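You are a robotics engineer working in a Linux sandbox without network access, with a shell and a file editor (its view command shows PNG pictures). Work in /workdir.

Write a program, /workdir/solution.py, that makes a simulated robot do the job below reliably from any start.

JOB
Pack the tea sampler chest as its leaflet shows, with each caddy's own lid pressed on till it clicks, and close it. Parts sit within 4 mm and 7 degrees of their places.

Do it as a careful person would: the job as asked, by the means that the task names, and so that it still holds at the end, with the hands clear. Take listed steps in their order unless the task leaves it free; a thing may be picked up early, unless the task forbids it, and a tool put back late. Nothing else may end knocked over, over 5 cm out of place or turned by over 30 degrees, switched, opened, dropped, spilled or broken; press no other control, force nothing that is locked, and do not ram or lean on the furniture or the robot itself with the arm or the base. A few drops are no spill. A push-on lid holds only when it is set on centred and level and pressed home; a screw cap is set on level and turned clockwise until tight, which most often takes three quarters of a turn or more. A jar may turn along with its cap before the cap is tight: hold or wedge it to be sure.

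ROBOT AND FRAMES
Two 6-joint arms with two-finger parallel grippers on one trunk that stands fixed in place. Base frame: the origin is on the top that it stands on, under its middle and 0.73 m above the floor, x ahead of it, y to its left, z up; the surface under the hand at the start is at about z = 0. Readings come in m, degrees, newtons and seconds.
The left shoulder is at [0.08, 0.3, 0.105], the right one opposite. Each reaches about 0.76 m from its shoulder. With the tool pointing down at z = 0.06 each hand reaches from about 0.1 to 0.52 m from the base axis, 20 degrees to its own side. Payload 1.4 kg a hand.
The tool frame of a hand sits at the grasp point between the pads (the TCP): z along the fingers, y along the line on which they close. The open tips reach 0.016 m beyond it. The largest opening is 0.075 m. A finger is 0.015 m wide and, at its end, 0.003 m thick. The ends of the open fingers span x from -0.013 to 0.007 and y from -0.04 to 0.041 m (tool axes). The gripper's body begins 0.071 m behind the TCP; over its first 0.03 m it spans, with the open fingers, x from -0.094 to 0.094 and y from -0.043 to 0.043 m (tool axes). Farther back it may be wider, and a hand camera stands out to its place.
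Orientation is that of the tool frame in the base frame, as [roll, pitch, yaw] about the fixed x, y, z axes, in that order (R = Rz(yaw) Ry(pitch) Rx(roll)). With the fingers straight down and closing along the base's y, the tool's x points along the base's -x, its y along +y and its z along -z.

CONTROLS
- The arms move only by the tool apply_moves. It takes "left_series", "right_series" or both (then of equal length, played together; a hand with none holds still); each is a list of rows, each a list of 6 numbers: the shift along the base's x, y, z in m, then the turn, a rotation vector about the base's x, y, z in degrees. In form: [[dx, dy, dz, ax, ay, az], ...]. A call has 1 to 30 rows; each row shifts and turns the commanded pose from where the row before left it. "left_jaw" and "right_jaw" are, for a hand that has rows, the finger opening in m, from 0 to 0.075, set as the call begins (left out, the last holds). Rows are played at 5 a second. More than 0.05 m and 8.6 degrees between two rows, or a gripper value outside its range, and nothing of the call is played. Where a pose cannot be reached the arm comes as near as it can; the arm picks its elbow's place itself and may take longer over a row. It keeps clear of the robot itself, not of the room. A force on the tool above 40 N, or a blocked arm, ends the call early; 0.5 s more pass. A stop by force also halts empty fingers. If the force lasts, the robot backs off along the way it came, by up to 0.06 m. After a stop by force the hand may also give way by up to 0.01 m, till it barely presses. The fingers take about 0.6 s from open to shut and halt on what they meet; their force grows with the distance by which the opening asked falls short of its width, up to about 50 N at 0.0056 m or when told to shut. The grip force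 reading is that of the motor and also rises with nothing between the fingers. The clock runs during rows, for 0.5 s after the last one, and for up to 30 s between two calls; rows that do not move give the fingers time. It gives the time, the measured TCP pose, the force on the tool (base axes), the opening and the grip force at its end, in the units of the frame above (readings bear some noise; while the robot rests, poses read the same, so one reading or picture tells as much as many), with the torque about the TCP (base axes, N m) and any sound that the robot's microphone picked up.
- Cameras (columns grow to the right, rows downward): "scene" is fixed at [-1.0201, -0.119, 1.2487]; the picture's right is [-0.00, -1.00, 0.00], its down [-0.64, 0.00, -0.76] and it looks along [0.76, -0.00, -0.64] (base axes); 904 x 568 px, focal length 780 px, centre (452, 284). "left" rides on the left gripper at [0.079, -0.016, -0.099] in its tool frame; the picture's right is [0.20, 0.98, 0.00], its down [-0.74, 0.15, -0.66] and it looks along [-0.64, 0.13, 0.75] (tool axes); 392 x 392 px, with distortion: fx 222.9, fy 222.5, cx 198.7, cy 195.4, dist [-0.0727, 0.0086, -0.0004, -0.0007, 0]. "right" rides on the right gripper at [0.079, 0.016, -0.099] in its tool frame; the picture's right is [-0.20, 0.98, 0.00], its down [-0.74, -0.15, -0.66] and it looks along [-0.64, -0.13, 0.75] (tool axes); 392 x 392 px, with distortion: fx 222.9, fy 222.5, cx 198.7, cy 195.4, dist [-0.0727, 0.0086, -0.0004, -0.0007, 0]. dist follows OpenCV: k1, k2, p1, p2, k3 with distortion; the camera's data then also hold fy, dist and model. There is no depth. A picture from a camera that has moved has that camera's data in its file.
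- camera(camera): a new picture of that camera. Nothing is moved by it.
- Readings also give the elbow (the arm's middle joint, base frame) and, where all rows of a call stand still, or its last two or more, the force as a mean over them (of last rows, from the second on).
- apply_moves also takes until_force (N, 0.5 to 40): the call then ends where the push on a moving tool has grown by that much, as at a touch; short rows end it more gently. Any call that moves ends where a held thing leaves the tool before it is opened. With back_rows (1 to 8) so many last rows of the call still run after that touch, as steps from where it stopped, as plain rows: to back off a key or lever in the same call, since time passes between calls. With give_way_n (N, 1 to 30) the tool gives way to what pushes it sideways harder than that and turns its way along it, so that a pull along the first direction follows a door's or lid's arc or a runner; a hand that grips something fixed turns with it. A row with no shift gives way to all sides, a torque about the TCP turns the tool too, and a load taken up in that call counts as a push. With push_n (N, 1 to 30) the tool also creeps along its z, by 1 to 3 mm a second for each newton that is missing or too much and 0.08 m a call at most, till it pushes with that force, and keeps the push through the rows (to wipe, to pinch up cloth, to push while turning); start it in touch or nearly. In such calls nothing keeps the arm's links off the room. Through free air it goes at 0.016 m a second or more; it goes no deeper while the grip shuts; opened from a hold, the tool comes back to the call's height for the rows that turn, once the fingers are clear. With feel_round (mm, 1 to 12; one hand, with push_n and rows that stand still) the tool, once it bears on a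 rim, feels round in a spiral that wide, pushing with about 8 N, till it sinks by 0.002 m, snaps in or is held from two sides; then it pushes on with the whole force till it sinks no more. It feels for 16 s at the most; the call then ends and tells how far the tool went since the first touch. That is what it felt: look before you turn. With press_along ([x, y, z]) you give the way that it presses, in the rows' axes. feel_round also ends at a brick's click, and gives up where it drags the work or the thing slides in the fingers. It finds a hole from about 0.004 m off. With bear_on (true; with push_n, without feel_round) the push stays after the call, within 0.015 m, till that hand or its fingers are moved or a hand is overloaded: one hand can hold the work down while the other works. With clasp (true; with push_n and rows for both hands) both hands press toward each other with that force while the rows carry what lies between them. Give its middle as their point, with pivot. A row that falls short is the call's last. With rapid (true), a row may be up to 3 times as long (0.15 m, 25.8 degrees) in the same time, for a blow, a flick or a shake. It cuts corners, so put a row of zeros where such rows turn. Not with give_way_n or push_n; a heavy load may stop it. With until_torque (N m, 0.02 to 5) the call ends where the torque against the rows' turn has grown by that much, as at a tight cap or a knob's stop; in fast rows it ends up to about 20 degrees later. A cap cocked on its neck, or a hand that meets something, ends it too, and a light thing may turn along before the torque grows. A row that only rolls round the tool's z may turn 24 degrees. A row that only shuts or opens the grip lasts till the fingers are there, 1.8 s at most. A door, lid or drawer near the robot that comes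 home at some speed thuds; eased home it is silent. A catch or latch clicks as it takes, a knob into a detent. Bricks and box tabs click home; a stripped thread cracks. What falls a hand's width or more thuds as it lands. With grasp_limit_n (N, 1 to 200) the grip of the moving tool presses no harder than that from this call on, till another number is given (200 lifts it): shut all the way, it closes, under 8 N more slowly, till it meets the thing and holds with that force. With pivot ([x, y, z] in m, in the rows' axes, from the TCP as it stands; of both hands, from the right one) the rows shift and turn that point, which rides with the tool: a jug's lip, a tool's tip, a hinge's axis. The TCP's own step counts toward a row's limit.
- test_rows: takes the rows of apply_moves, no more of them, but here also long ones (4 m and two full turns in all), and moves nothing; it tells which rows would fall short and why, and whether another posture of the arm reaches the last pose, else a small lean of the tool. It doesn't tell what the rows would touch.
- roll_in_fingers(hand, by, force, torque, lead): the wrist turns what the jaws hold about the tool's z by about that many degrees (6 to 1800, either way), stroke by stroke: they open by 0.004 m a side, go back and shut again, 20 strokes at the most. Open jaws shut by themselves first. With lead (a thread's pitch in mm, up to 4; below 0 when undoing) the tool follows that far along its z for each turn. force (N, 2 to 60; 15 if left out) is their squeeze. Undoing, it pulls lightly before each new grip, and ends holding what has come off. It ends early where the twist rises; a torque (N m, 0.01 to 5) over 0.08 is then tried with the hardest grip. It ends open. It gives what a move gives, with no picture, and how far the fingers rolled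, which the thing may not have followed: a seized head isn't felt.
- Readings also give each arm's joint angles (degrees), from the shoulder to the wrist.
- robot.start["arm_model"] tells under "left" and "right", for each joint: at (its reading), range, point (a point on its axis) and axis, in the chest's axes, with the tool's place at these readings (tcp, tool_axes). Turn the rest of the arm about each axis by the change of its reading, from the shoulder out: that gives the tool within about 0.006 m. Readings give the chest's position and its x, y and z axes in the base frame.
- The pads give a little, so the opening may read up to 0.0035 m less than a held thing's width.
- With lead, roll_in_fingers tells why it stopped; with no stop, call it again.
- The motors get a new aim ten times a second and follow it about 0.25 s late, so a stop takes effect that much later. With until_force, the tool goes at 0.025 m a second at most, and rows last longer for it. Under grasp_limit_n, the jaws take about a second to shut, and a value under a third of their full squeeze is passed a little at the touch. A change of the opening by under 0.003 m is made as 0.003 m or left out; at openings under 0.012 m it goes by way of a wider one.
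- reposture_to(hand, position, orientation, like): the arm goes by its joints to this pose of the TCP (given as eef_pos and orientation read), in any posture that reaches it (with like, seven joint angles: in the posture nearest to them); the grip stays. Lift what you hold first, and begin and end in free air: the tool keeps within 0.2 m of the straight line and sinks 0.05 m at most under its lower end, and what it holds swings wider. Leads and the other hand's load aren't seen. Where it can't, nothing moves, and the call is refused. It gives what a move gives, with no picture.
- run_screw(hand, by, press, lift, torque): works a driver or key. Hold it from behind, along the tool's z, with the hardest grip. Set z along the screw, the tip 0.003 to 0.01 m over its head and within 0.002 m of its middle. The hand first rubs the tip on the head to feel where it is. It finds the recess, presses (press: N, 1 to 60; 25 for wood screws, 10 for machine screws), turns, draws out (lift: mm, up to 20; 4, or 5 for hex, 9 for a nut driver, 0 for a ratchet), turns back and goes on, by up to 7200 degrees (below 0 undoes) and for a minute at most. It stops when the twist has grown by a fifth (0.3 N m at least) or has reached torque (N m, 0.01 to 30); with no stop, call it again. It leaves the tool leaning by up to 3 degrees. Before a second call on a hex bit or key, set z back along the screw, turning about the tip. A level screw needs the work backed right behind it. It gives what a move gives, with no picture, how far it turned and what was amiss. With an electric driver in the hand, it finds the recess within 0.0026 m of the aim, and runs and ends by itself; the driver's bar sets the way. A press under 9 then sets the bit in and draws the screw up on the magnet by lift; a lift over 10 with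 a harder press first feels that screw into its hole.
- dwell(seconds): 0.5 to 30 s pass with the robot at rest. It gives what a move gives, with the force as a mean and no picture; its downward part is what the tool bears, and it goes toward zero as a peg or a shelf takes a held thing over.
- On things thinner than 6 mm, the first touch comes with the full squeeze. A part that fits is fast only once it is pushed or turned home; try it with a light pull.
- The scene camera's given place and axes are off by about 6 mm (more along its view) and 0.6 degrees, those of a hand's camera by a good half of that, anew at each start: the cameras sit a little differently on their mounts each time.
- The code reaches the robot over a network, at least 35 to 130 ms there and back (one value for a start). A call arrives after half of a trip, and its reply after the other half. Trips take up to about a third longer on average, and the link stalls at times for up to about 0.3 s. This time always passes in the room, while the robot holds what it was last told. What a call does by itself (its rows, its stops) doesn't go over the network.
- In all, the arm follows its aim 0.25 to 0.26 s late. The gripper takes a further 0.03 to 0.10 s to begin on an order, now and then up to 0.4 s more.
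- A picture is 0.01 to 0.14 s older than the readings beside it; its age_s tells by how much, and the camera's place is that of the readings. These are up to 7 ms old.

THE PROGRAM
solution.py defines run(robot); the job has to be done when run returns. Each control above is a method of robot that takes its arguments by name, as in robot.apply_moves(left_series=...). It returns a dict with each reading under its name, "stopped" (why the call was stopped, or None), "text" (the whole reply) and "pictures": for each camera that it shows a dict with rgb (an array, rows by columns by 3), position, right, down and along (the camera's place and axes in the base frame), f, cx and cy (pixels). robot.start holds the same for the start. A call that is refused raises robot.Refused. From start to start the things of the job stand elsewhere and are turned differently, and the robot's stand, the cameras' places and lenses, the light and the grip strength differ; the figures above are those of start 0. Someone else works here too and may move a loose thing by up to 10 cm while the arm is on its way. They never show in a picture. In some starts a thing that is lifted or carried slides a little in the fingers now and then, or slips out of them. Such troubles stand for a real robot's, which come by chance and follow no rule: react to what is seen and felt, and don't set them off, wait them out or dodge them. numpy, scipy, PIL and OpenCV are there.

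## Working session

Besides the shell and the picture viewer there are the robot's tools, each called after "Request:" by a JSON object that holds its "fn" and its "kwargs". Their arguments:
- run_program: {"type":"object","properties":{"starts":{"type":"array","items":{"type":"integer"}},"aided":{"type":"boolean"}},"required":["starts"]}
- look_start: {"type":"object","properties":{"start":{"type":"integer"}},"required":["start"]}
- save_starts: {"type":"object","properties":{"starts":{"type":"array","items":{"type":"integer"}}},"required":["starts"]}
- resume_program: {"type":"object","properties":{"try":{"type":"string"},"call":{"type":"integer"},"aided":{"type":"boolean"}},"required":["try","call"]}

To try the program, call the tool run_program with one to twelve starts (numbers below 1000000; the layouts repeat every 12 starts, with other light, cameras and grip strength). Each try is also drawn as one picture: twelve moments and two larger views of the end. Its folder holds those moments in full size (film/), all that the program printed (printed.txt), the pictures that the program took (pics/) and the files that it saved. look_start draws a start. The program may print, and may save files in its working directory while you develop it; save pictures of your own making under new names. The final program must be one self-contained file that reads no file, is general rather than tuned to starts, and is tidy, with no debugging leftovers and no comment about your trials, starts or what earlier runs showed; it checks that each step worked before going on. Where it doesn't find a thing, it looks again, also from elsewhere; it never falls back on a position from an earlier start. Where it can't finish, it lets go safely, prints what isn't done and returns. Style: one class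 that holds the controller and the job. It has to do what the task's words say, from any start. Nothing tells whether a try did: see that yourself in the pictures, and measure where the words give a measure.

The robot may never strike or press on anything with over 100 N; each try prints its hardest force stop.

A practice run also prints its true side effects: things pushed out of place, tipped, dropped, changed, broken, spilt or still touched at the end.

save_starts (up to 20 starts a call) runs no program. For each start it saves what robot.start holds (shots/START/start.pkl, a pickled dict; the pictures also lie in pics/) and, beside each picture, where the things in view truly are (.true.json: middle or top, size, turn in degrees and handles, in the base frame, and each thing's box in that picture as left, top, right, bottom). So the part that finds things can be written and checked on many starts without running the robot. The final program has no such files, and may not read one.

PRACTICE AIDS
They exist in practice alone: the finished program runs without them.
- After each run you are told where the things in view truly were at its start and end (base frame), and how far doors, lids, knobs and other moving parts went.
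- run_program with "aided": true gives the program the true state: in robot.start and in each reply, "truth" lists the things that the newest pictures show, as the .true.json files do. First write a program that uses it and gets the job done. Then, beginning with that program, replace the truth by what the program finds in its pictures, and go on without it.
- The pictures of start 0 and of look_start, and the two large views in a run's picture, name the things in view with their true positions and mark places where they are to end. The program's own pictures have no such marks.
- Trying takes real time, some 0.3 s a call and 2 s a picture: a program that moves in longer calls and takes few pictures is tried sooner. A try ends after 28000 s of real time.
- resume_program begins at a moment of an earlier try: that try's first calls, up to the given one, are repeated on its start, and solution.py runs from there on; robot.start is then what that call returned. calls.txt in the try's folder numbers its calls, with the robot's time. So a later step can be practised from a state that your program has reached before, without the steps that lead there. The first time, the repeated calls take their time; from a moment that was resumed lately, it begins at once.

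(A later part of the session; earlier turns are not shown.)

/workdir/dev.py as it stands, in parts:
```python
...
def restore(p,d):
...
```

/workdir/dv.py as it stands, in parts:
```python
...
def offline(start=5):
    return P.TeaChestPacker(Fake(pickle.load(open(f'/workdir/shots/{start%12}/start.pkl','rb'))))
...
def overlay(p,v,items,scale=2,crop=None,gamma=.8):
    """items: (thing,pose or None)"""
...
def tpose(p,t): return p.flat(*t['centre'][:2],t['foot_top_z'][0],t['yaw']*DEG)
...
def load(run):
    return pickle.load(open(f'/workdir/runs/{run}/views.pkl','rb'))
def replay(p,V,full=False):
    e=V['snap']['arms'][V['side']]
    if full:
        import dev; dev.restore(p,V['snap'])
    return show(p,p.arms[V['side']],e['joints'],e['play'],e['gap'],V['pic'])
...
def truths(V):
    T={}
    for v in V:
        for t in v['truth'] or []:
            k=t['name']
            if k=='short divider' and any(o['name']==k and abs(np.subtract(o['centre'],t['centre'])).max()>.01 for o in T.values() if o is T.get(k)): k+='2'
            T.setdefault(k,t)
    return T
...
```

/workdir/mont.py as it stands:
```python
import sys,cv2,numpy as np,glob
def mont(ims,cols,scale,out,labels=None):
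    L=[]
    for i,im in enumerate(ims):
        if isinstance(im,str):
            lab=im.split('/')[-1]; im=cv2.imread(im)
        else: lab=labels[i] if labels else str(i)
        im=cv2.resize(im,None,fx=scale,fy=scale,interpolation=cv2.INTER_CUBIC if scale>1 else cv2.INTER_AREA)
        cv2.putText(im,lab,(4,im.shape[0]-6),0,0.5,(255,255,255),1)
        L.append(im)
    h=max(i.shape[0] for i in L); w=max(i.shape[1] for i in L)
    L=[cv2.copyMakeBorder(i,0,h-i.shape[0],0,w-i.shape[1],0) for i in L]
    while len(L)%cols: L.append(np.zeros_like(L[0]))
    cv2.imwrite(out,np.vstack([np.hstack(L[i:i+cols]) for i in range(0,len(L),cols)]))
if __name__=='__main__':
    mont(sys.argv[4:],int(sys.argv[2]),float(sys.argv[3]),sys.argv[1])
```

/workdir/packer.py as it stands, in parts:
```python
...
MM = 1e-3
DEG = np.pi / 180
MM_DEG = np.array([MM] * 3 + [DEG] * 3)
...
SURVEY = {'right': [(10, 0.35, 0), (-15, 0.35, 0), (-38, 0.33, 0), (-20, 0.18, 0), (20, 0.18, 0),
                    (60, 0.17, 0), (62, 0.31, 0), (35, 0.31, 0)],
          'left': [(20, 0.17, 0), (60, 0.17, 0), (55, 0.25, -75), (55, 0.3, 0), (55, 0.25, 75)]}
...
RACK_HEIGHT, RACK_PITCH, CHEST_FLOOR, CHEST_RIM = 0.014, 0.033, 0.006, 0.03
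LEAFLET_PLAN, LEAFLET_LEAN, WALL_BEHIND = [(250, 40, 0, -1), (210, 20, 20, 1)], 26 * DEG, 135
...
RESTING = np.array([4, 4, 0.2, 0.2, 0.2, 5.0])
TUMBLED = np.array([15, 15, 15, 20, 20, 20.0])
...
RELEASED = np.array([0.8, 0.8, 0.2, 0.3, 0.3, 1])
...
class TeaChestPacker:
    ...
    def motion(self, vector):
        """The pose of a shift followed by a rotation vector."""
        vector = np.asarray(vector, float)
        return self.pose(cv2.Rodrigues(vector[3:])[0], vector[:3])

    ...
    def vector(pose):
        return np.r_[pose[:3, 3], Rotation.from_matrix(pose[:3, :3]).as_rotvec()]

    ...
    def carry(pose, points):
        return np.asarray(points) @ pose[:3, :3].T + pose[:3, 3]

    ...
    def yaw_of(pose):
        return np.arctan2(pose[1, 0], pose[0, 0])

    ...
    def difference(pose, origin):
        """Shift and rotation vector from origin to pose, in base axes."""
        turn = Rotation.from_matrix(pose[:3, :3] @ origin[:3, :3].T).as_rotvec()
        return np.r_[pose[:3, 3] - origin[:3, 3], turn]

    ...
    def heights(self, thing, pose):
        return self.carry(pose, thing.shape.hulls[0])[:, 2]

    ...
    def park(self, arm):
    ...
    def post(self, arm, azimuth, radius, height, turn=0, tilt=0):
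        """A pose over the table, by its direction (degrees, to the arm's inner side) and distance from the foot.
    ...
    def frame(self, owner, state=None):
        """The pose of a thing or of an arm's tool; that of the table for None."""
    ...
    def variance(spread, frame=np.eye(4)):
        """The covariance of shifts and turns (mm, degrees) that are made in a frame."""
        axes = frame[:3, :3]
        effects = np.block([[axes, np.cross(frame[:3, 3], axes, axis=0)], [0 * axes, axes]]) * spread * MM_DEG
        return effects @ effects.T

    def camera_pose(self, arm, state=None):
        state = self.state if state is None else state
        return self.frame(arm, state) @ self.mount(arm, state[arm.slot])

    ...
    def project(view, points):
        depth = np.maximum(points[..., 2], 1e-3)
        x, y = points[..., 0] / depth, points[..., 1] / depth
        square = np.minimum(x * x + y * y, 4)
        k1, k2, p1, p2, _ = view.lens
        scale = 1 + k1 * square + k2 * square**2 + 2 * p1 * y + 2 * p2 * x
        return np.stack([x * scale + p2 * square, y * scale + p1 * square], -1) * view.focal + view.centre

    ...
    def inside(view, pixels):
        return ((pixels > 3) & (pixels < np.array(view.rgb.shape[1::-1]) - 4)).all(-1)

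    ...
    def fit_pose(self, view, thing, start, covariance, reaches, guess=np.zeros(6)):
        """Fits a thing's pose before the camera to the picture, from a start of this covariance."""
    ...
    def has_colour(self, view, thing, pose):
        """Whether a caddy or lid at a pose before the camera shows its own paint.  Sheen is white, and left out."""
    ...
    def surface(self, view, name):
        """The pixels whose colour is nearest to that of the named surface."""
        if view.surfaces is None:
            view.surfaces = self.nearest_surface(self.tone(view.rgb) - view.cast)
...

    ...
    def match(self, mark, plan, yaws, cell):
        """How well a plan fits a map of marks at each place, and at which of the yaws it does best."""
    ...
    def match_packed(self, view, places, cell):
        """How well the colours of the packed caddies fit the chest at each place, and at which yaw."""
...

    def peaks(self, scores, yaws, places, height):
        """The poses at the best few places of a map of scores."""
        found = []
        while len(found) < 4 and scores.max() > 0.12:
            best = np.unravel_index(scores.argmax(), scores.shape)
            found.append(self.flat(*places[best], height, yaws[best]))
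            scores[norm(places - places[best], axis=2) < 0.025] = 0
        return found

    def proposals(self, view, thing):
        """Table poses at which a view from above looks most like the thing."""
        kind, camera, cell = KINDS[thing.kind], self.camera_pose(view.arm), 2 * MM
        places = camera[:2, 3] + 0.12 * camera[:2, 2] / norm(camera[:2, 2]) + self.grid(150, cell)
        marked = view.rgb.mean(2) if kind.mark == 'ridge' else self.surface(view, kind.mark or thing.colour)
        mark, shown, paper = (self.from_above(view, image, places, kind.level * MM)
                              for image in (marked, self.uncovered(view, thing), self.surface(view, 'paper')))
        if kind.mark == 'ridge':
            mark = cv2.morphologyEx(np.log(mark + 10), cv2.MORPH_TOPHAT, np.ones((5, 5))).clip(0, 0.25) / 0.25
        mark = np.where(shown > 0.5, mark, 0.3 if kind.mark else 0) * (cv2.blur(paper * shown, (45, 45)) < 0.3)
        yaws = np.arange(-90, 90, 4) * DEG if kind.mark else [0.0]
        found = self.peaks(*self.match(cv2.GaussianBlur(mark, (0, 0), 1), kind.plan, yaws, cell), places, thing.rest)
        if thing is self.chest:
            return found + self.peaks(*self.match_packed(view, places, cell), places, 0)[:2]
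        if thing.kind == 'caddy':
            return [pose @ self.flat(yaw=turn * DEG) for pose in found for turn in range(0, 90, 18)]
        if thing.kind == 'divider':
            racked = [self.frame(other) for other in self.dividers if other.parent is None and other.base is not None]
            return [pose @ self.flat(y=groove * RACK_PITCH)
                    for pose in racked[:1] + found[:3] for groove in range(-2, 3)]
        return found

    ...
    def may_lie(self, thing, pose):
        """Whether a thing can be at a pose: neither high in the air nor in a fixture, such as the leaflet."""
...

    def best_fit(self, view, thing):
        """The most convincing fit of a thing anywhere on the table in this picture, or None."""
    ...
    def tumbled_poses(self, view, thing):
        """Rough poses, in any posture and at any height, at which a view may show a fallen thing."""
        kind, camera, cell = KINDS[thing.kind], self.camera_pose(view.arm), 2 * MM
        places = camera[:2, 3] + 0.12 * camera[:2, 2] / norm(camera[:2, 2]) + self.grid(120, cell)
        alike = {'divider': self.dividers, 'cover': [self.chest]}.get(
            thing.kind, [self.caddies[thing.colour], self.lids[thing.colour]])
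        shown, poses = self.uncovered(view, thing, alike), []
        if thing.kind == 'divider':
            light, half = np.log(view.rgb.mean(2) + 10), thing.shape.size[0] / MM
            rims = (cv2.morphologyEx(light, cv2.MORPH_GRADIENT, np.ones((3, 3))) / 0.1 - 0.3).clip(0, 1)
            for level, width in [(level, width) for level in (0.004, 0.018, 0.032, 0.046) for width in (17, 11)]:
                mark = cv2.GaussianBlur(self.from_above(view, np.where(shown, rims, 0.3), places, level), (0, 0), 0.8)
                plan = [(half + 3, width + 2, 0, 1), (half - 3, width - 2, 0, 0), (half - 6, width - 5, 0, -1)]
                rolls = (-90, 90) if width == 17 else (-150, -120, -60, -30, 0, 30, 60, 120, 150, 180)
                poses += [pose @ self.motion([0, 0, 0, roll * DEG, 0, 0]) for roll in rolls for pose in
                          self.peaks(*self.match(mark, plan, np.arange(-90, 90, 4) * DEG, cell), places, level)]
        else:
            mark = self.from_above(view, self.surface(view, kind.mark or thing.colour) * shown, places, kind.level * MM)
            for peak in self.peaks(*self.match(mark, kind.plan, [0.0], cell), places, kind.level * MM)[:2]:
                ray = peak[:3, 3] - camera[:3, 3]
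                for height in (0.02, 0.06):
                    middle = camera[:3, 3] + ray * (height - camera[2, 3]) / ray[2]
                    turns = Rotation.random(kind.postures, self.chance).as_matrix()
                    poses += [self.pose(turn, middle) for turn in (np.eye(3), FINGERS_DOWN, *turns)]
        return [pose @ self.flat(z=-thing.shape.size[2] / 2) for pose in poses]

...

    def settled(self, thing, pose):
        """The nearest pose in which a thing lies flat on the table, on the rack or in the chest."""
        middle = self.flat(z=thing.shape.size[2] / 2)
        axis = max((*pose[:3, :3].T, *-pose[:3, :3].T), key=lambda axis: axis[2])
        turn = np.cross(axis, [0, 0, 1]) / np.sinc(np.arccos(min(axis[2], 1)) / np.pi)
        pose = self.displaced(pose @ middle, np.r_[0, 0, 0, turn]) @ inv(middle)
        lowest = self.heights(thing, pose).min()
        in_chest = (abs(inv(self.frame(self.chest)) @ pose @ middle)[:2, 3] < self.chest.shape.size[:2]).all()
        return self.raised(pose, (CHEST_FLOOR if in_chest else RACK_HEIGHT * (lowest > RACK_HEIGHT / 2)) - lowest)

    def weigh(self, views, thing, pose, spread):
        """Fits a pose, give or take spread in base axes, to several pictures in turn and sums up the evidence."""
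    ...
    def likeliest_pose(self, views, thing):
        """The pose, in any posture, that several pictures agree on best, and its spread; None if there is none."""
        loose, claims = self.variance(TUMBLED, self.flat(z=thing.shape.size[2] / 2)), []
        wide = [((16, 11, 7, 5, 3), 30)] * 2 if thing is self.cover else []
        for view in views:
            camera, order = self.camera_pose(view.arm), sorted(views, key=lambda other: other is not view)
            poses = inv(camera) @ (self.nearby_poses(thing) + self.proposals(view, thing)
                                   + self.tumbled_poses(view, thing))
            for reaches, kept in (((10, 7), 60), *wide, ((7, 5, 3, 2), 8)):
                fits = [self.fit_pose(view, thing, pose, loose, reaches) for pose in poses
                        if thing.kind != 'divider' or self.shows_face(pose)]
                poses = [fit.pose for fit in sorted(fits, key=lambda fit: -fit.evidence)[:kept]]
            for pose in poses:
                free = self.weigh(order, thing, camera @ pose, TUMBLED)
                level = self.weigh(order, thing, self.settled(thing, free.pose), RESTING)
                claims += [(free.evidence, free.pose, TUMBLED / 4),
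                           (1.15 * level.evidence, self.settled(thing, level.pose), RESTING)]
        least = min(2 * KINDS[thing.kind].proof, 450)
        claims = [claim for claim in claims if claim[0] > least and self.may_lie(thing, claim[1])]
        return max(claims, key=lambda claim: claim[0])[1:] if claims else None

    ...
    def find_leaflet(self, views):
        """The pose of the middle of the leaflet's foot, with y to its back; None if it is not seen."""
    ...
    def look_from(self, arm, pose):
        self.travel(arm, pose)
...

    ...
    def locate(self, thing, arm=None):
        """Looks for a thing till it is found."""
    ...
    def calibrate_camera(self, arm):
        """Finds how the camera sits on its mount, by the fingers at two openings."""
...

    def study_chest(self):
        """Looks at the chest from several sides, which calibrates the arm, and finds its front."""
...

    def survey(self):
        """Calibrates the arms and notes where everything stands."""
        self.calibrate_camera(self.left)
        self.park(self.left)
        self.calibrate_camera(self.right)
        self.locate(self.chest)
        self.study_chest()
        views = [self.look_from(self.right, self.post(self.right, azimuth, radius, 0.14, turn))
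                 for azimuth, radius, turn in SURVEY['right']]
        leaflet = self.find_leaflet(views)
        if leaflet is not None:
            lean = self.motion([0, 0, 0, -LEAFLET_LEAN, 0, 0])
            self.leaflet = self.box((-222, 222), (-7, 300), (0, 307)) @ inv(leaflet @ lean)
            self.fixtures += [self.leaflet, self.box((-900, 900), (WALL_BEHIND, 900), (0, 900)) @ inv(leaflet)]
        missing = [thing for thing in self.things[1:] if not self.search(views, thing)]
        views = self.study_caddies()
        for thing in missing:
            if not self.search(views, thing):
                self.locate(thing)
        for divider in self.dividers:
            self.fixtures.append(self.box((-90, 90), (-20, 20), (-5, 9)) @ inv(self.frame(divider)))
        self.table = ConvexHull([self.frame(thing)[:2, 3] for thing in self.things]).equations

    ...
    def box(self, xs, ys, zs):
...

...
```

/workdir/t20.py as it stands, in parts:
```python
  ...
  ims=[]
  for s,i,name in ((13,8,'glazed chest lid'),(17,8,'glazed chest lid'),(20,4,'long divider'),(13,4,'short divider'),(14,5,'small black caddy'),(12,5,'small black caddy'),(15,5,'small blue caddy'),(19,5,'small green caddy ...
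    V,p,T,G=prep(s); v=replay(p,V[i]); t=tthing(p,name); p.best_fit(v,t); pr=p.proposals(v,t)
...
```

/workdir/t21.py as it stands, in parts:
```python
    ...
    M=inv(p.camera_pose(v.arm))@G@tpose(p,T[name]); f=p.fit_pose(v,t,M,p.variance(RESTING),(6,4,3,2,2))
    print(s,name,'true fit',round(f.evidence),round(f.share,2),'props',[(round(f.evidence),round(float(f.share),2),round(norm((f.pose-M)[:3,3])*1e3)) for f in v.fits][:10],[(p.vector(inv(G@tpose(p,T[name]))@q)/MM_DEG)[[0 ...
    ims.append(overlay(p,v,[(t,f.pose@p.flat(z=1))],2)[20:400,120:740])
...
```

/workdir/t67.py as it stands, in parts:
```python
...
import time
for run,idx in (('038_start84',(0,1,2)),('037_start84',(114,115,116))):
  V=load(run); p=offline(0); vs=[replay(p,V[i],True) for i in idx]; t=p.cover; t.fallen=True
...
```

View /workdir/v/a.png

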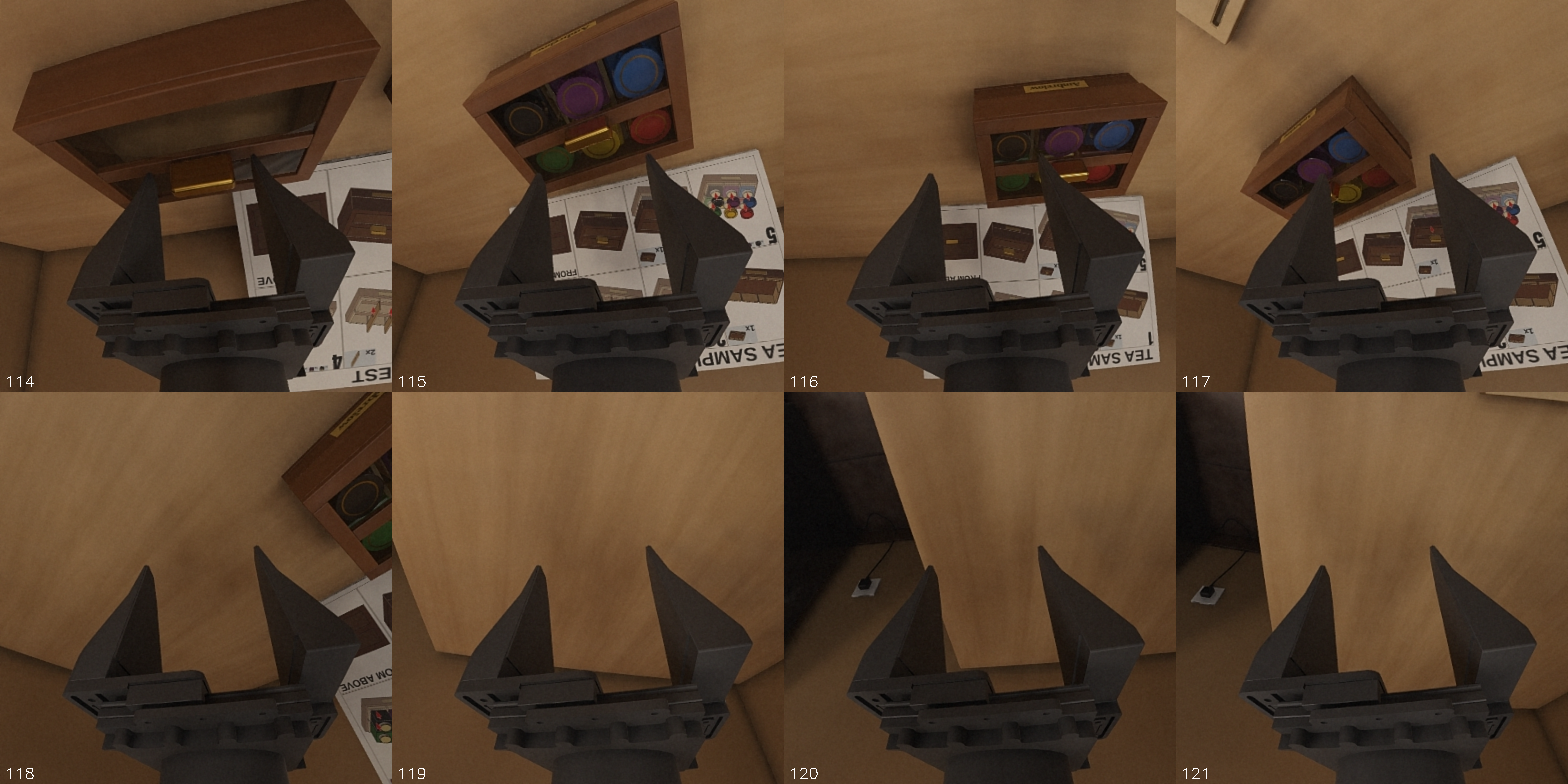

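```bash
cd /workdir && cat > t69.py <<'E'
from dv import *
import time
V=load('041_start96'); p=offline(0); vs=[replay(p,V[i],True) for i in (115,116,117)]; t=p.cover; t.fallen=True
C=p.frame(p.chest); print(C[:3,3]/MM,p.yaw_of(C)/DEG)
ims=[]
for r,pi in ((0,0),(5,0),(-5,0),(0,5),(0,-5)):
    M=C@p.motion(np.array([0,0,35,r,pi,0])*MM_DEG)
    for k in range(2):
        w=p.weigh(vs,t,M,TUMBLED/4); M=w.pose
    print(r,pi,p.vector(inv(C)@M)/MM_DEG,w.evidence,[(round(f.evidence),round(f.share,2),f.matched) for f in [p.fit_pose(v,t,inv(p.camera_pose(v.arm))@M,p.variance(RELEASED),(3,2,2)) for v in vs]])
    if r==5: ims=[overlay(p,v,[(t,inv(p.camera_pose(v.arm))@M)],3)[:650,150:1176] for v in vs]
mont(ims,2,.75,'v/a.png')
E
python t69.py
```

```text
[366.  -51.5   0.3] -40.90422808929968
0 0 [ 0.8 -2.2 35.5  5.1  0.1  0.5] 2335.0240831683677 [(1096, np.float64(0.83), np.int64(317)), (739, np.float64(0.7), np.int64(284)), (507, np.float64(0.62), np.int64(230))]
5 0 [ 0.8 -2.2 35.5  5.1  0.1  0.5] 2334.727035510753 [(1096, np.float64(0.83), np.int64(317)), (740, np.float64(0.7), np.int64(284)), (507, np.float64(0.62), np.int64(230))]
-5 0 [-0.9  4.3 33.3 -5.6  0.4  0.3] -796.6912363477634 [(-383, np.float64(0.37), np.int64(163)), (-319, np.float64(0.29), np.int64(138)), (-317, np.float64(0.38), np.int64(119))]
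0 5 [ 0.8 -2.2 35.5  5.1  0.1  0.5] 2334.9789892116178 [(1096, np.float64(0.83), np.int64(317)), (740, np.float64(0.7), np.int64(284)), (507, np.float64(0.62), np.int64(230))]
0 -5 [ 0.8 -2.2 35.5  5.1  0.1  0.5] 2342.448891128058 [(1096, np.float64(0.83), np.int64(317)), (740, np.float64(0.7), np.int64(284)), (507, np.float64(0.62), np.int64(230))]
```

View /workdir/v/a.png

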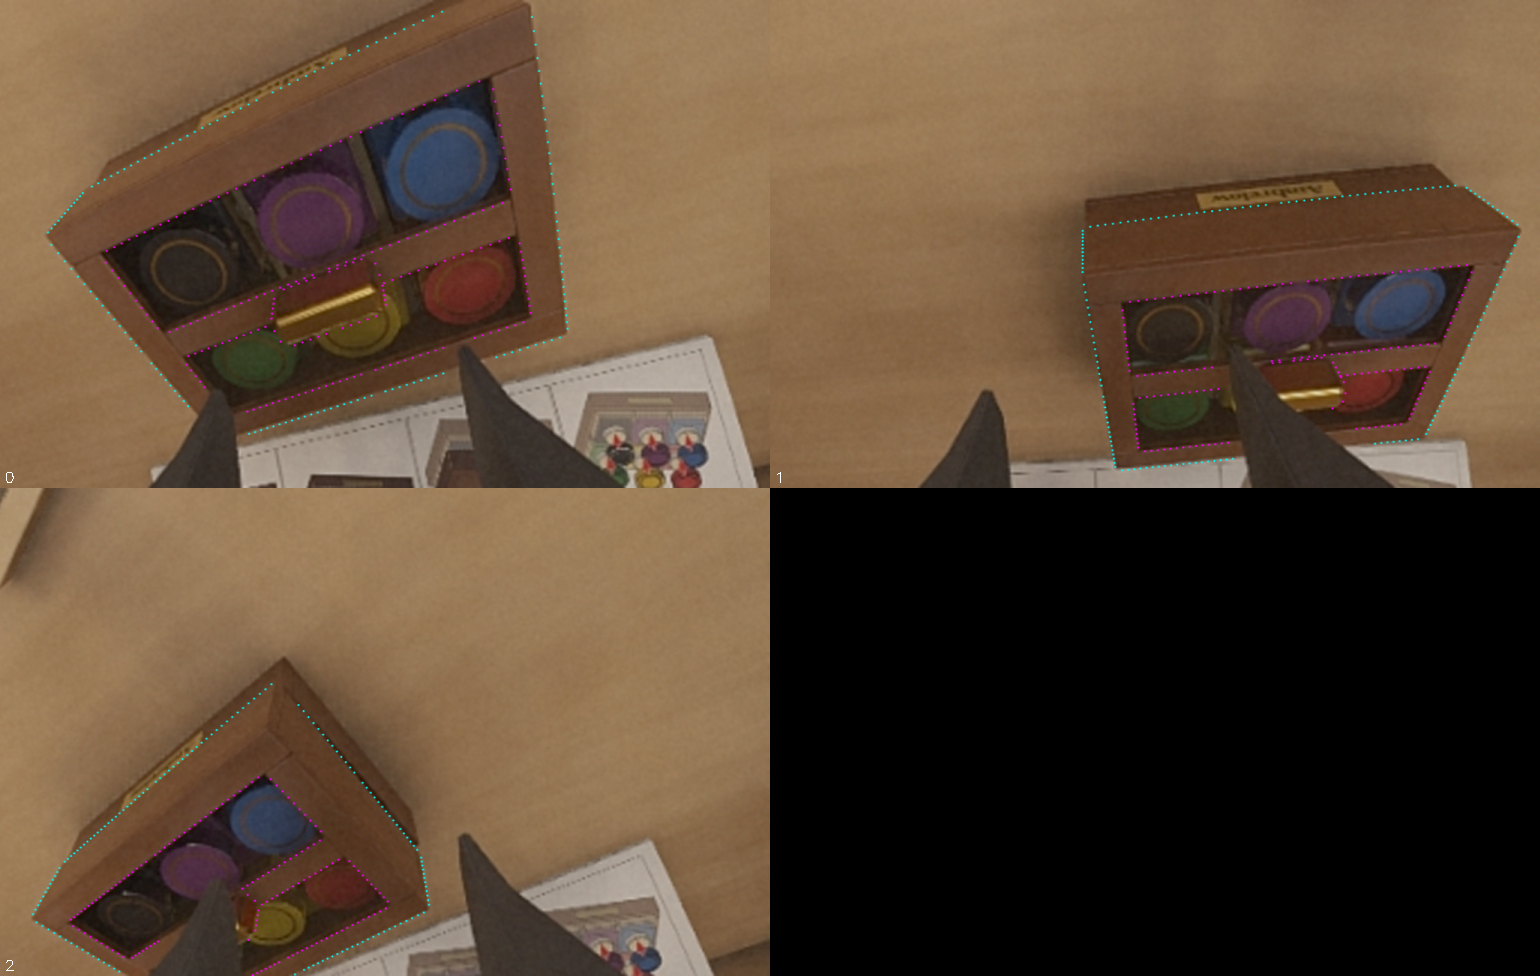

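```bash
cd /workdir && cat > t70.py <<'E'
from dv import *
import time
V=load('041_start96'); p=offline(0); vs=[replay(p,V[i],True) for i in (115,116,117)]; t=p.cover; t.fallen=True
C=p.frame(p.chest)
M=C@p.motion(np.array([.8,-2.2,35.5,5.1,0.1,0.5])*MM_DEG)
print(p.may_lie(t,M), p.heights(t,M).min(), p.frame(t))
ow=p.weigh
def w(*a):
    r=ow(*a); print('  weigh',p.vector(inv(C)@r.pose)/MM_DEG,round(r.evidence),p.may_lie(t,r.pose)); return r
p.weigh=w
c=p.likeliest_pose(vs,t); print(c)
E
python t70.py | head -70
```

```text
True 0.0300584819623874 [[ 0.8  0.7 -0.   0.4]
 [-0.7  0.8 -0.  -0.1]
 [ 0.   0.   1.   0. ]
 [ 0.   0.   0.   1. ]]
  weigh [  27.5   91.5   62.5   49.4 -147.2   51.5] 227 False
  weigh [  23.6   69.9   65.    56.9 -170.5   -0.4] -786 True
  weigh [ 17.6  89.6  63.3 108.1 -96.7  32.8] 325 False
  weigh [  21.8   74.6   65.   129.3 -122.9    0.3] -608 True
  weigh [ 18.2 100.2  54.7 124.2  74.3 -32.2] 69 False
  weigh [  16.6   70.3   65.  -152.9  -94.7    0.4] -648 True
  weigh [-27.1  82.1  73.9 113.5 -89.5  27.1] -8 False
  weigh [ -32.2   65.7   79.3  136.3 -115.5    0.5] -1025 True
  weigh [-27.1  82.1  74.   94.7 120.1 -45.9] -1 False
  weigh [-31.5  65.9  79.4 115.1 137.8  -2. ] -1031 True
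  weigh [-27.1  82.1  73.9  94.7 120.1 -45.9] 5 False
  weigh [-31.1  65.8  79.4 113.9 138.5  -1.7] -956 True
  weigh [  3.6  65.   83.8 138.4  21.1  -9.5] -94 True
  weigh [  1.5  44.2  71.1 178.5  20.6  -0.9] -1073 True
  weigh [  7.   93.2  49.4 123.9 -45.6  12. ] -55 False
  weigh [  8.2  69.4  65.  166.2 -66.3  -1.5] -768 True
  weigh [-128.6   64.6   37.  -121.6   73.8  -52.5] -861 False
  weigh [-132.2   53.9   60.2  -76.2   59.5  -59.8] -1342 True
  weigh [-74.5   0.8  91.8  47.4 124.9  26.7] -962 False
  weigh [-50.8   4.2  71.3  61.7 168.8  -1.1] -1776 True
  weigh [-72.5  24.8  96.7 -96.1  97.3 -39.9] -983 True
  weigh [-78.4  26.3  65.2 -70.9  66.  -66.8] -1016 True
  weigh [-102.    42.8   31.8  -67.3   96.9  -50.6] -965 False
  weigh [-104.8   42.1   66.   -65.9   75.   -74.4] -1134 True
  weigh [-99.2  37.7  31.3 -69.8  91.8 -50.9] -712 False
  weigh [-101.1   37.    65.1  -66.2   72.4  -72.3] -1197 True
  weigh [-140.7   98.7  -26.9   -7.1  118.7  -44.4] -706 False
  weigh [-144.9   94.6   85.3   15.7   89.1  -16. ] -1244 True
  weigh [-140.3   98.   -26.8   -7.6  118.5  -44.2] -700 False
  weigh [-144.9   94.4   85.4   15.7   89.2  -15.9] -1181 True
  weigh [-140.6   98.4  -26.9  126.4    7.9   67.7] -705 False
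  weigh [-144.9   94.4   85.3  116.4  -20.4  116.2] -1193 True
  weigh [   8.1   81.4   67.7    8.2 -165.1   55. ] 443 False
  weigh [  7.5  68.7  79.9  -9.8 179.5   1.2] -862 True
  weigh [  8.   81.5  67.7 142.9   7.1  -7.6] 278 False
  weigh [   7.4   68.6   79.9 -178.9   -9.6   -0.5] -915 True
  weigh [-46.2  98.7  57.6  93.  122.  -45. ] -115 False
  weigh [ -49.4   79.1   65.5 -115.6 -137.7    0.5] -910 True
  weigh [-24.7  93.5  60.9 114.5  95.8 -35.3] -191 False
  weigh [ -23.6   75.    65.3 -135.4 -118.3   -0.2] -906 True
  weigh [-13.7  60.8  30.9 -29.4  25.8  67.7] -372 False
  weigh [-9.2 86.5 14.1 -0.  -0.7 68.9] -1114 True
  weigh [   4.4  108.3   48.5   -3.  -168.7   61.3] 444 False
  weigh [ 13.9  99.   65.   15.4 179.3  -1.6] -605 True
  weigh [-19.4  99.1  55.  101.3 113.3 -42.7] 76 False
  weigh [-22.6  77.1  65.7 127.  126.6  -2.4] -612 True
  weigh [-17.7  80.   70.8 143.    8.3  -8.5] 3 False
  weigh [-15.7  60.9  79.1 179.    5.9  -3.1] -908 True
None
```

```bash
cd /workdir && python - <<'E'
s=open('packer.py').read()
s=s.replace('''    def settled(self, thing, pose):
''','''    def perched_poses(self):
        """Rough poses of the chest lid on the chest: shut, or caught on the liner or on the caddies."""
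        steps = [(0, 0, 0)] + [(x * rise, y * rise, rise) for rise in (5, 11, 18)
                               for x, y in ((1, 0), (-1, 0), (0, 1), (0, -1))]
        return [self.frame(self.chest) @ self.motion([-x / 2, -y / 2, CHEST_RIM / MM + rise, y, -0.7 * x, 0] * MM_DEG)
                for x, y, rise in steps]

    def settled(self, thing, pose):
''')
s=s.replace('''        wide = [((16, 11, 7, 5, 3), 30)] * 2 if thing is self.cover else []
''','''        wide, perched = ([((16, 11, 7, 5, 3), 30)] * 2, self.perched_poses()) if thing is self.cover else ([], [])
''')
s=s.replace('''            for pose in poses:
                free = self.weigh(order, thing, camera @ pose, TUMBLED)
''','''            for pose in [camera @ pose for pose in poses] + perched:
                free = self.weigh(order, thing, pose, TUMBLED)
''')
open('packer.py','w').write(s)
E
cat > t70.py <<'E'
from dv import *
import time
for run,idx in (('041_start96',(115,116,117)),('038_start84',(0,1,2)),('037_start84',(114,115,116))):
    V=load(run); p=offline(0); vs=[replay(p,V[i],True) for i in idx]; t=p.cover; t.fallen=True
    C=p.frame(p.chest); print(run,[ (x['centre'],x['yaw'],x['tilt']) for x in V[idx[0]]['truth'] if 'chest' in x['name']])
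    for M in p.perched_poses():
        r=p.weigh(vs,t,M,TUMBLED); print('  ',p.vector(inv(C)@M)/MM_DEG,p.vector(inv(C)@r.pose)/MM_DEG,round(r.evidence))
    c=p.likeliest_pose(vs,t); print(p.vector(inv(C)@c[0])/MM_DEG,c[1])
E
python t70.py
```

```text
041_start96 [([0.363, -0.059, 0.02], -42.0, 0), ([0.36, -0.063, 0.068], -41.0, 5)]
   [ 0. -0. 30. -0. -0.  0.] [ 0.8 -2.2 35.5  5.1  0.1  0.5] 2327
   [-2.5 -0.  35.  -0.  -3.5  0. ] [ 0.6 -2.4 35.6  5.   0.1  0.5] 910
   [ 2.5 -0.  35.  -0.   3.5  0. ] [ 0.9 -2.1 35.3  5.1  0.   0.5] 936
   [ 0.  -2.5 35.   5.   0.   0. ] [ 0.8 -2.2 35.5  5.1  0.1  0.5] 2335
   [ 0.   2.5 35.  -5.  -0.   0. ] [-1.1  4.6 33.6 -5.8  0.3  0.9] -921
   [-5.5 -0.  41.   0.  -7.7 -0. ] [-10.1   3.2  45.    2.4  -4.4  -1.6] -1634
   [ 5.5 -0.  41.  -0.   7.7  0. ] [ 0.6 -3.2 44.3 -1.  11.8  0. ] -2201
   [ 0.  -5.5 41.  11.   0.   0. ] [ 0.8 -2.2 35.5  5.1  0.   0.5] 2340
   [  0.    5.5  41.  -11.   -0.    0. ] [-3.8  7.2 39.9 -8.2  2.  -2.6] -1083
   [ -9.   -0.   48.   -0.  -12.6   0. ] [ -9.1   2.6  46.4   0.1 -13.   -1.3] -1874
   [ 9.  -0.  48.  -0.  12.6 -0. ] [ 7.7 -0.9 49.2  1.4 12.1  0. ] -1775
   [ 0. -9. 48. 18.  0. -0.] [  1.  -10.8  46.3  14.7  -2.1  -0.4] -1512
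   [  0.   9.  48. -18.  -0.   0.] [  2.6   0.9  58.5 -22.    3.1   2.7] -656
[ 0.9 -2.1 35.4  5.1 -0.   0.5] [3.8 3.8 3.8 5.  5.  5. ]
038_start84 [([0.369, -0.059, 0.02], -42.0, 0), ([0.457, -0.058, 0.061], -56.0, 35)]
   [ 0. -0. 30. -0. -0. -0.] [-0.9  6.8 26.8  6.   0.4  0.1] -1705
   [-2.5  0.  35.  -0.  -3.5 -0. ] [-0.6  0.4 34.1  1.9 -5.2 -2. ] -1815
   [ 2.5 -0.  35.   0.   3.5  0. ] [ 4.8  6.5 31.4  3.   1.8 -2.6] -2026
   [ 0.  -2.5 35.   5.  -0.  -0. ] [ 0.1  0.4 35.7  6.7 -0.  -3.4] -1841
   [ 0.   2.5 35.  -5.  -0.  -0. ] [-3.  -2.  40.1 -3.7  4.2  0.5] -2006
   [-5.5 -0.  41.   0.  -7.7 -0. ] [-8.  -2.4 43.5  2.9 -4.5  1.3] -1899
   [ 5.5 -0.  41.   0.   7.7  0. ] [10.3 -1.5 41.1  0.7  4.   0.2] -2088
   [ 0.  -5.5 41.  11.   0.  -0. ] [-1.7 -6.1 47.2 11.1  0.3 -0.2] -1610
   [  0.    5.5  41.  -11.    0.   -0. ] [-3.   6.4 46.2 -8.6  5.3  4.5] -1976
   [ -9.   -0.   48.   -0.  -12.6  -0. ] [-10.3  -2.5  48.9  -0.9 -11.4  -1. ] -2004
   [ 9.  -0.  48.  -0.  12.6 -0. ] [ 9.2 -2.8 50.9 -1.7 11.   1.1] -1880
   [ 0. -9. 48. 18. -0. -0.] [-1.6 -6.2 49.7 20.2  0.4  0.1] -1790
   [  0.   9.  48. -18.   0.  -0.] [ -4.4   5.5  52.6 -18.2   1.   -2. ] -1927
[ 61.   40.2  34.3 -35.7   4.1 -13.7] [3.8 3.8 3.8 5.  5.  5. ]
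037_start84 [([0.369, -0.059, 0.02], -42.0, 0), ([0.457, -0.058, 0.061], -56.0, 35)]
   [ 0. -0. 30. -0. -0. -0.] [ 0.5  6.5 27.5  5.9 -0.8 -1.3] -1189
   [-2.5  0.  35.  -0.  -3.5 -0. ] [ 1.1  1.8 32.5  1.7 -3.8 -3.2] -1352
   [ 2.5 -0.  35.   0.   3.5  0. ] [ 6.8 -1.5 35.1  1.6  3.3  2.3] -1185
   [ 0.  -2.5 35.   5.  -0.  -0. ] [-2.  -1.2 35.4  8.6  2.1  0.8] -1246
   [ 0.   2.5 35.  -5.  -0.  -0. ] [-2.   0.2 36.2 -4.1  1.6 -0.1] -1689
   [-5.5 -0.  41.   0.  -7.7 -0. ] [-5.6 -4.7 42.2  1.  -6.8 -4.7] -1421
   [ 5.5 -0.  41.   0.   7.7  0. ] [ 6.8 -4.1 43.2  2.4  7.6 -0.3] -1436
   [ 0.  -5.5 41.  11.   0.  -0. ] [-1.4 -6.6 35.8 10.6 -0.7  0. ] -805
   [  0.    5.5  41.  -11.    0.   -0. ] [ -1.2  -7.   46.8 -12.6   1.4   1.7] -1121
   [ -9.   -0.   48.   -0.  -12.6  -0. ] [ -3.7  -1.   50.5   0.7 -16.3   0.1] -1696
   [ 9.  -0.  48.  -0.  12.6 -0. ] [ 4.9 -0.5 48.  -2.  11.7 -2. ] -1569
   [ 0. -9. 48. 18. -0. -0.] [ 1.6 -6.3 49.9 19.8 -1.5 -0.7] -1385
   [  0.   9.  48. -18.   0.  -0.] [ -1.2   5.6  49.1 -20.1  -0.8   1.2] -1398Traceback (most recent call last):
  File "/workdir/t70.py", line 8, in <module>
    c=p.likeliest_pose(vs,t); print(p.vector(inv(C)@c[0])/MM_DEG,c[1])
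                                                    ~^^^
TypeError: 'NoneType' object is not subscriptable
```

```bash
cd /workdir && python - <<'E'
s=open('packer.py').read()
old=s[s.index('    def survey(self):'):s.index('        missing = [thing for thing in self.things[1:]')]
new='''    def look_round(self):
        """Looks over the table and notes the leaflet and the wall behind it.  Returns the views."""
        views = [self.look_from(self.right, self.post(self.right, azimuth, radius, 0.14, turn))
                 for azimuth, radius, turn in SURVEY['right']]
        leaflet = self.find_leaflet(views) if self.leaflet is None else None
        if leaflet is not None:
            lean = self.motion([0, 0, 0, -LEAFLET_LEAN, 0, 0])
            self.leaflet = self.box((-222, 222), (-7, 300), (0, 307)) @ inv(leaflet @ lean)
            self.fixtures += [self.leaflet, self.box((-900, 900), (WALL_BEHIND, 900), (0, 900)) @ inv(leaflet)]
        return views

    def survey(self):
        """Calibrates the arms and notes where everything stands, from views during which the chest stood still."""
        self.calibrate_camera(self.left)
        self.park(self.left)
        self.calibrate_camera(self.right)
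        self.locate(self.chest)
        self.study_chest()
        for _ in range(3):
            before, views = self.frame(self.chest), self.look_round()
            self.locate(self.chest, self.right)
            if norm(self.difference(self.frame(self.chest), before) / MM_DEG) < 8:
                break
'''
s=s.replace(old,new)
open('packer.py','w').write(s)
E
cat > t71.py <<'E'
from dv import *
V=load('041_start92'); p=offline(0)
for i in (15,16,17,41):
    v=replay(p,V[i],False) if 0 else None
    import dev; dev.restore(p,V[22]['snap']); v=replay(p,V[i]); t=p.caddies['black']
    of=p.fit_pose; F=[]
    def fp(*a): f=of(*a); F.append(f); return f
    p.fit_pose=fp; r=p.best_fit(v,t); p.fit_pose=of
    F.sort(key=lambda f:-f.evidence)
    print(i,r is not None,[((p.camera_pose(v.arm)@f.pose)[:2,3].round(3).tolist(),round(f.evidence),round(float(f.share),2),p.has_colour(v,t,f.pose)) for f in F[:3]])
E
python t71.py; grep -l 'locate' runs/0[34]*/dev.txt | while read f; do awk -v f=$f '/surveyed/{exit} /locate/&&!/locate chest$/{print f,$0}' $f; done
```

```text
15 False [([0.076, 0.172], -140, 0.21, True), ([0.072, 0.171], -153, 0.13, True), ([0.072, 0.172], -154, 0.2, True)]
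16 False [([0.076, 0.289], -33, 0.32, True), ([0.076, 0.272], -44, 0.42, True), ([0.076, 0.271], -46, 0.34, True)]
17 False []
41 True [([0.166, -0.029], 322, 0.66, True), ([0.166, -0.029], 322, 0.66, True), ([0.166, -0.029], 322, 0.66, True)]
runs/030_start64/dev.txt   locate black caddy
runs/030_start68/dev.txt   locate black caddy
runs/031_start58/dev.txt   locate green caddy
runs/032_start82/dev.txt   locate black caddy
runs/033_start12/dev.txt   locate short divider
runs/034_start12/dev.txt   locate short divider
runs/035_start12/dev.txt   locate short divider
runs/036_start12/dev.txt   locate yellow caddy
runs/036_start12/dev.txt   locate yellow caddy
runs/036_start12/dev.txt   locate yellow caddy
runs/036_start12/dev.txt   locate yellow caddy
runs/038_start84/dev.txt   locate chest lid
runs/039_start84/dev.txt   locate chest lid
runs/040_start89/dev.txt   locate long divider
runs/040_start89/dev.txt   locate long divider
runs/041_start92/dev.txt   locate black caddy
```

```bash
cd /workdir && cat > t72.py <<'E'
from dv import *
import dev
ims=[]
for run in ('041_start92','030_start64','030_start68','032_start82','031_start58'):
    V=load(run); p=offline(0); col='green' if '58' in run else 'black'
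    T=truths(V)[f'small {col} caddy']; print(run,T['centre'])
    L=open(f'runs/{run}/dev.txt').read().split('== surveyed')[0]; print('  ',[l.strip()[:40] for l in L.split('\n') if f'search {col} caddy True' in l])
    for i in range(10,23):
        dev.restore(p,V[22]['snap']); v=replay(p,V[i]); t=p.caddies[col]
        u=p.project(v,p.carry(inv(p.camera_pose(v.arm)),[T['centre']]))[0]
        if not(p.inside(v,u) and u[1]<280): continue
        P_=p.proposals(v,t)[::5]
        M=inv(p.camera_pose(v.arm))@tpose(p,T); f=p.fit_pose(v,t,M,p.variance(RESTING*[2,2,5,5,5,1]),(11,7,4,3,2,2))
        print('  ',i,u.round(),[round(norm(x[:2,3]-T['centre'][:2])/MM) for x in P_],'true fit',round(f.evidence),round(float(f.share),2),p.has_colour(v,t,f.pose))
        if f.evidence>60:
            im=v.raw[:,:,::-1].copy(); m=im.copy(); m[p.surface(v,col)]=(0,255,0); x,y=u.astype(int)
            im=cv2.copyMakeBorder(np.hstack([cv2.copyMakeBorder(a,50,50,50,50,0)[y:y+100,x:x+100] for a in (im,m)]),0,0,0,0,0); ims.append(im)
mont(ims,4,1.8,'v/a.png')
E
python t72.py
```

```text
041_start92 [0.164, -0.029, 0.028]
   ['v41 search black caddy True [165.8 -28.9']
   15 [252. 196.] [145, 211, 145, 225] true fit -39 0.42 True
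   16 [231.  82.] [280, 287, 305, 258] true fit 54 0.46 True
   19 [119. 217.] [315, 144, 130, 364] true fit 49 0.62 True
   21 [ 86. 124.] [405, 384, 424, 370] true fit 63 0.53 False
   22 [213. 209.] [140, 208, 153, 18] true fit -130 0.39 True
030_start64 [0.197, 0.058, 0.028]
   ['v32 search black caddy True [195.7  55.5']
   15 [261. 241.] [189, 181, 169, 173] true fit 43 0.6 True
   16 [246. 174.] [181, 215, 240, 190] true fit 75 0.57 True
   18 [ 21. 119.] [248, 354, 223, 272] true fit 343 0.7 True
   19 [182. 195.] [197, 253, 205, 190] true fit 199 0.71 True
   20 [170.  89.] [193, 187, 168, 4] true fit -24 0.33 True
   21 [176.  90.] [8] true fit 167 0.66 True
   22 [210. 146.] [5] true fit 7 0.47 True
030_start68 [0.164, -0.029, 0.028]
   ['v39 search black caddy True [166.1 -28. ']
   15 [255. 198.] [143, 22, 208, 222] true fit 84 0.67 True
   16 [237.  84.] [272, 279, 252, 297] true fit 26 0.46 True
   19 [124. 216.] [147, 138, 161, 324] true fit -7 0.5 True
   21 [ 94. 124.] [396, 381, 405, 421] true fit -53 0.4 False
   22 [219. 211.] [139, 24, 207, 162] true fit -65 0.45 True
032_start82 [0.205, -0.035, 0.028]
   ['v28 search black caddy True [190.8 -33.5']
   15 [228. 211.] [29, 235, 206, 246] true fit -90 0.35 True
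   16 [199. 110.] [273, 295, 266, 293] true fit 42 0.45 True
   17 [359.  35.] [4] true fit -614 0.11 True
   19 [150. 233.] [250, 218, 332, 230] true fit -168 0.27 True
   20 [65. 35.] [278, 265, 8, 301] true fit -260 0.21 True
   21 [125. 152.] [20, 23, 193] true fit -262 0.24 True
   22 [249. 200.] [23, 26] true fit -147 0.27 True
031_start58 [0.267, 0.075, 0.022]
   []Traceback (most recent call last):
  File "/workdir/t72.py", line 9, in <module>
    dev.restore(p,V[22]['snap']); v=replay(p,V[i]); t=p.caddies[col]
                  ~^^^^
IndexError: list index out of range
```

View /workdir/v/a.png

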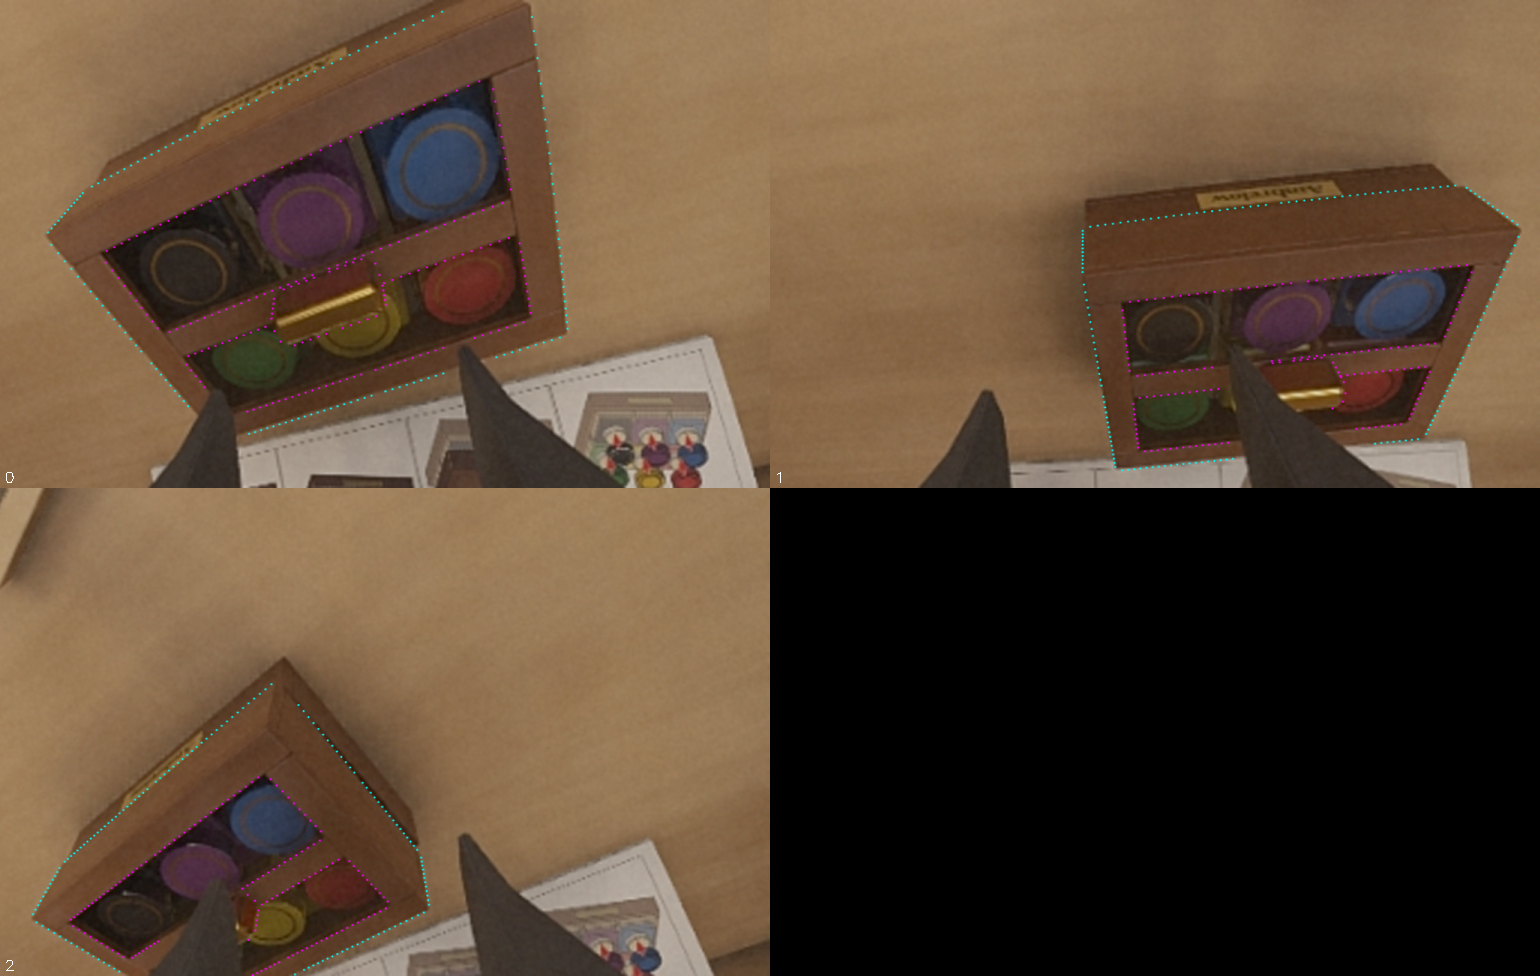

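```bash
cd /workdir && python - <<'E'
s=open('packer.py').read()
s=s.replace('''    def peaks(self, scores, yaws, places, height):
        """The poses at the best few places of a map of scores."""
        found = []
        while len(found) < 4 and scores.max() > 0.12:''','''    def peaks(self, scores, yaws, places, height, most=4):
        """The poses at the best few places of a map of scores."""
        found = []
        while len(found) < most and scores.max() > 0.12:''')
s=s.replace('''        yaws = np.arange(-90, 90, 4) * DEG if kind.mark else [0.0]
        found = self.peaks(*self.match(cv2.GaussianBlur(mark, (0, 0), 1), kind.plan, yaws, cell), places, thing.rest)
''','''        yaws, most = (np.arange(-90, 90, 4) * DEG, 4) if kind.mark else ([0.0], 14)
        scores = self.match(cv2.GaussianBlur(mark, (0, 0), 1), kind.plan, yaws, cell)
        found = self.peaks(*scores, places, thing.rest, most)
''')
s=s.replace("self.peaks(*self.match_packed(view, places, cell), places, 0)[:2]","self.peaks(*self.match_packed(view, places, cell), places, 0, 2)")
s=s.replace("places, kind.level * MM)[:2]:","places, kind.level * MM, 2):")
open('packer.py','w').write(s)
E
cat > t72.py <<'E'
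from dv import *
import dev,glob,time,sys
for run in sorted(glob.glob('runs/03[0-2]_*')+glob.glob('runs/037*')+glob.glob('runs/041*')):
    run=run[5:]
    try: V=load(run)
    except Exception: continue
    if len(V)<24: continue
    p=offline(0); out=[]
    for nm in ('caddy','lid'):
        T=truths(V[:24]).get('small black caddy' if nm=='caddy' else 'black caddy lid'); res=[]; t0=time.time()
        for i in range(10,23):
            dev.restore(p,V[23]['snap']); v=replay(p,V[i]); t=p.caddies['black'] if nm=='caddy' else p.lids['black']; t.base=None
            if nm=='caddy': p.lids['black'].base=None
            f=p.best_fit(v,t)
            if f: res.append((i,round(f.evidence),round(norm((p.camera_pose(v.arm)@f.pose)[:2,3]-T['centre'][:2])/MM)))
        out.append(f'{nm} {time.time()-t0:.0f}s '+' '.join(f'{i}:{e}'+(f'(!{d})' if d>20 else '') for i,e,d in res))
    print(run,' | '.join(out),flush=True)
E
timeout 570 python t72.py
```

```text
030_start57 caddy 12s 16:151 18:115 19:155 20:364 21:230 22:308 | lid 2s 10:164 11:229 17:91
030_start58 caddy 7s 15:154 16:469 | lid 1s 10:258 11:245 12:159
030_start59 caddy 9s 15:96 16:334 19:160 | lid 2s 13:265 14:240 15:255Traceback (most recent call last):
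  File "/workdir/t72.py", line 15, in <module>
    if f: res.append((i,round(f.evidence),round(norm((p.camera_pose(v.arm)@f.pose)[:2,3]-T['centre'][:2])/MM)))
                                                                                         ~^^^^^^^^^^
TypeError: 'NoneType' object is not subscriptable
```

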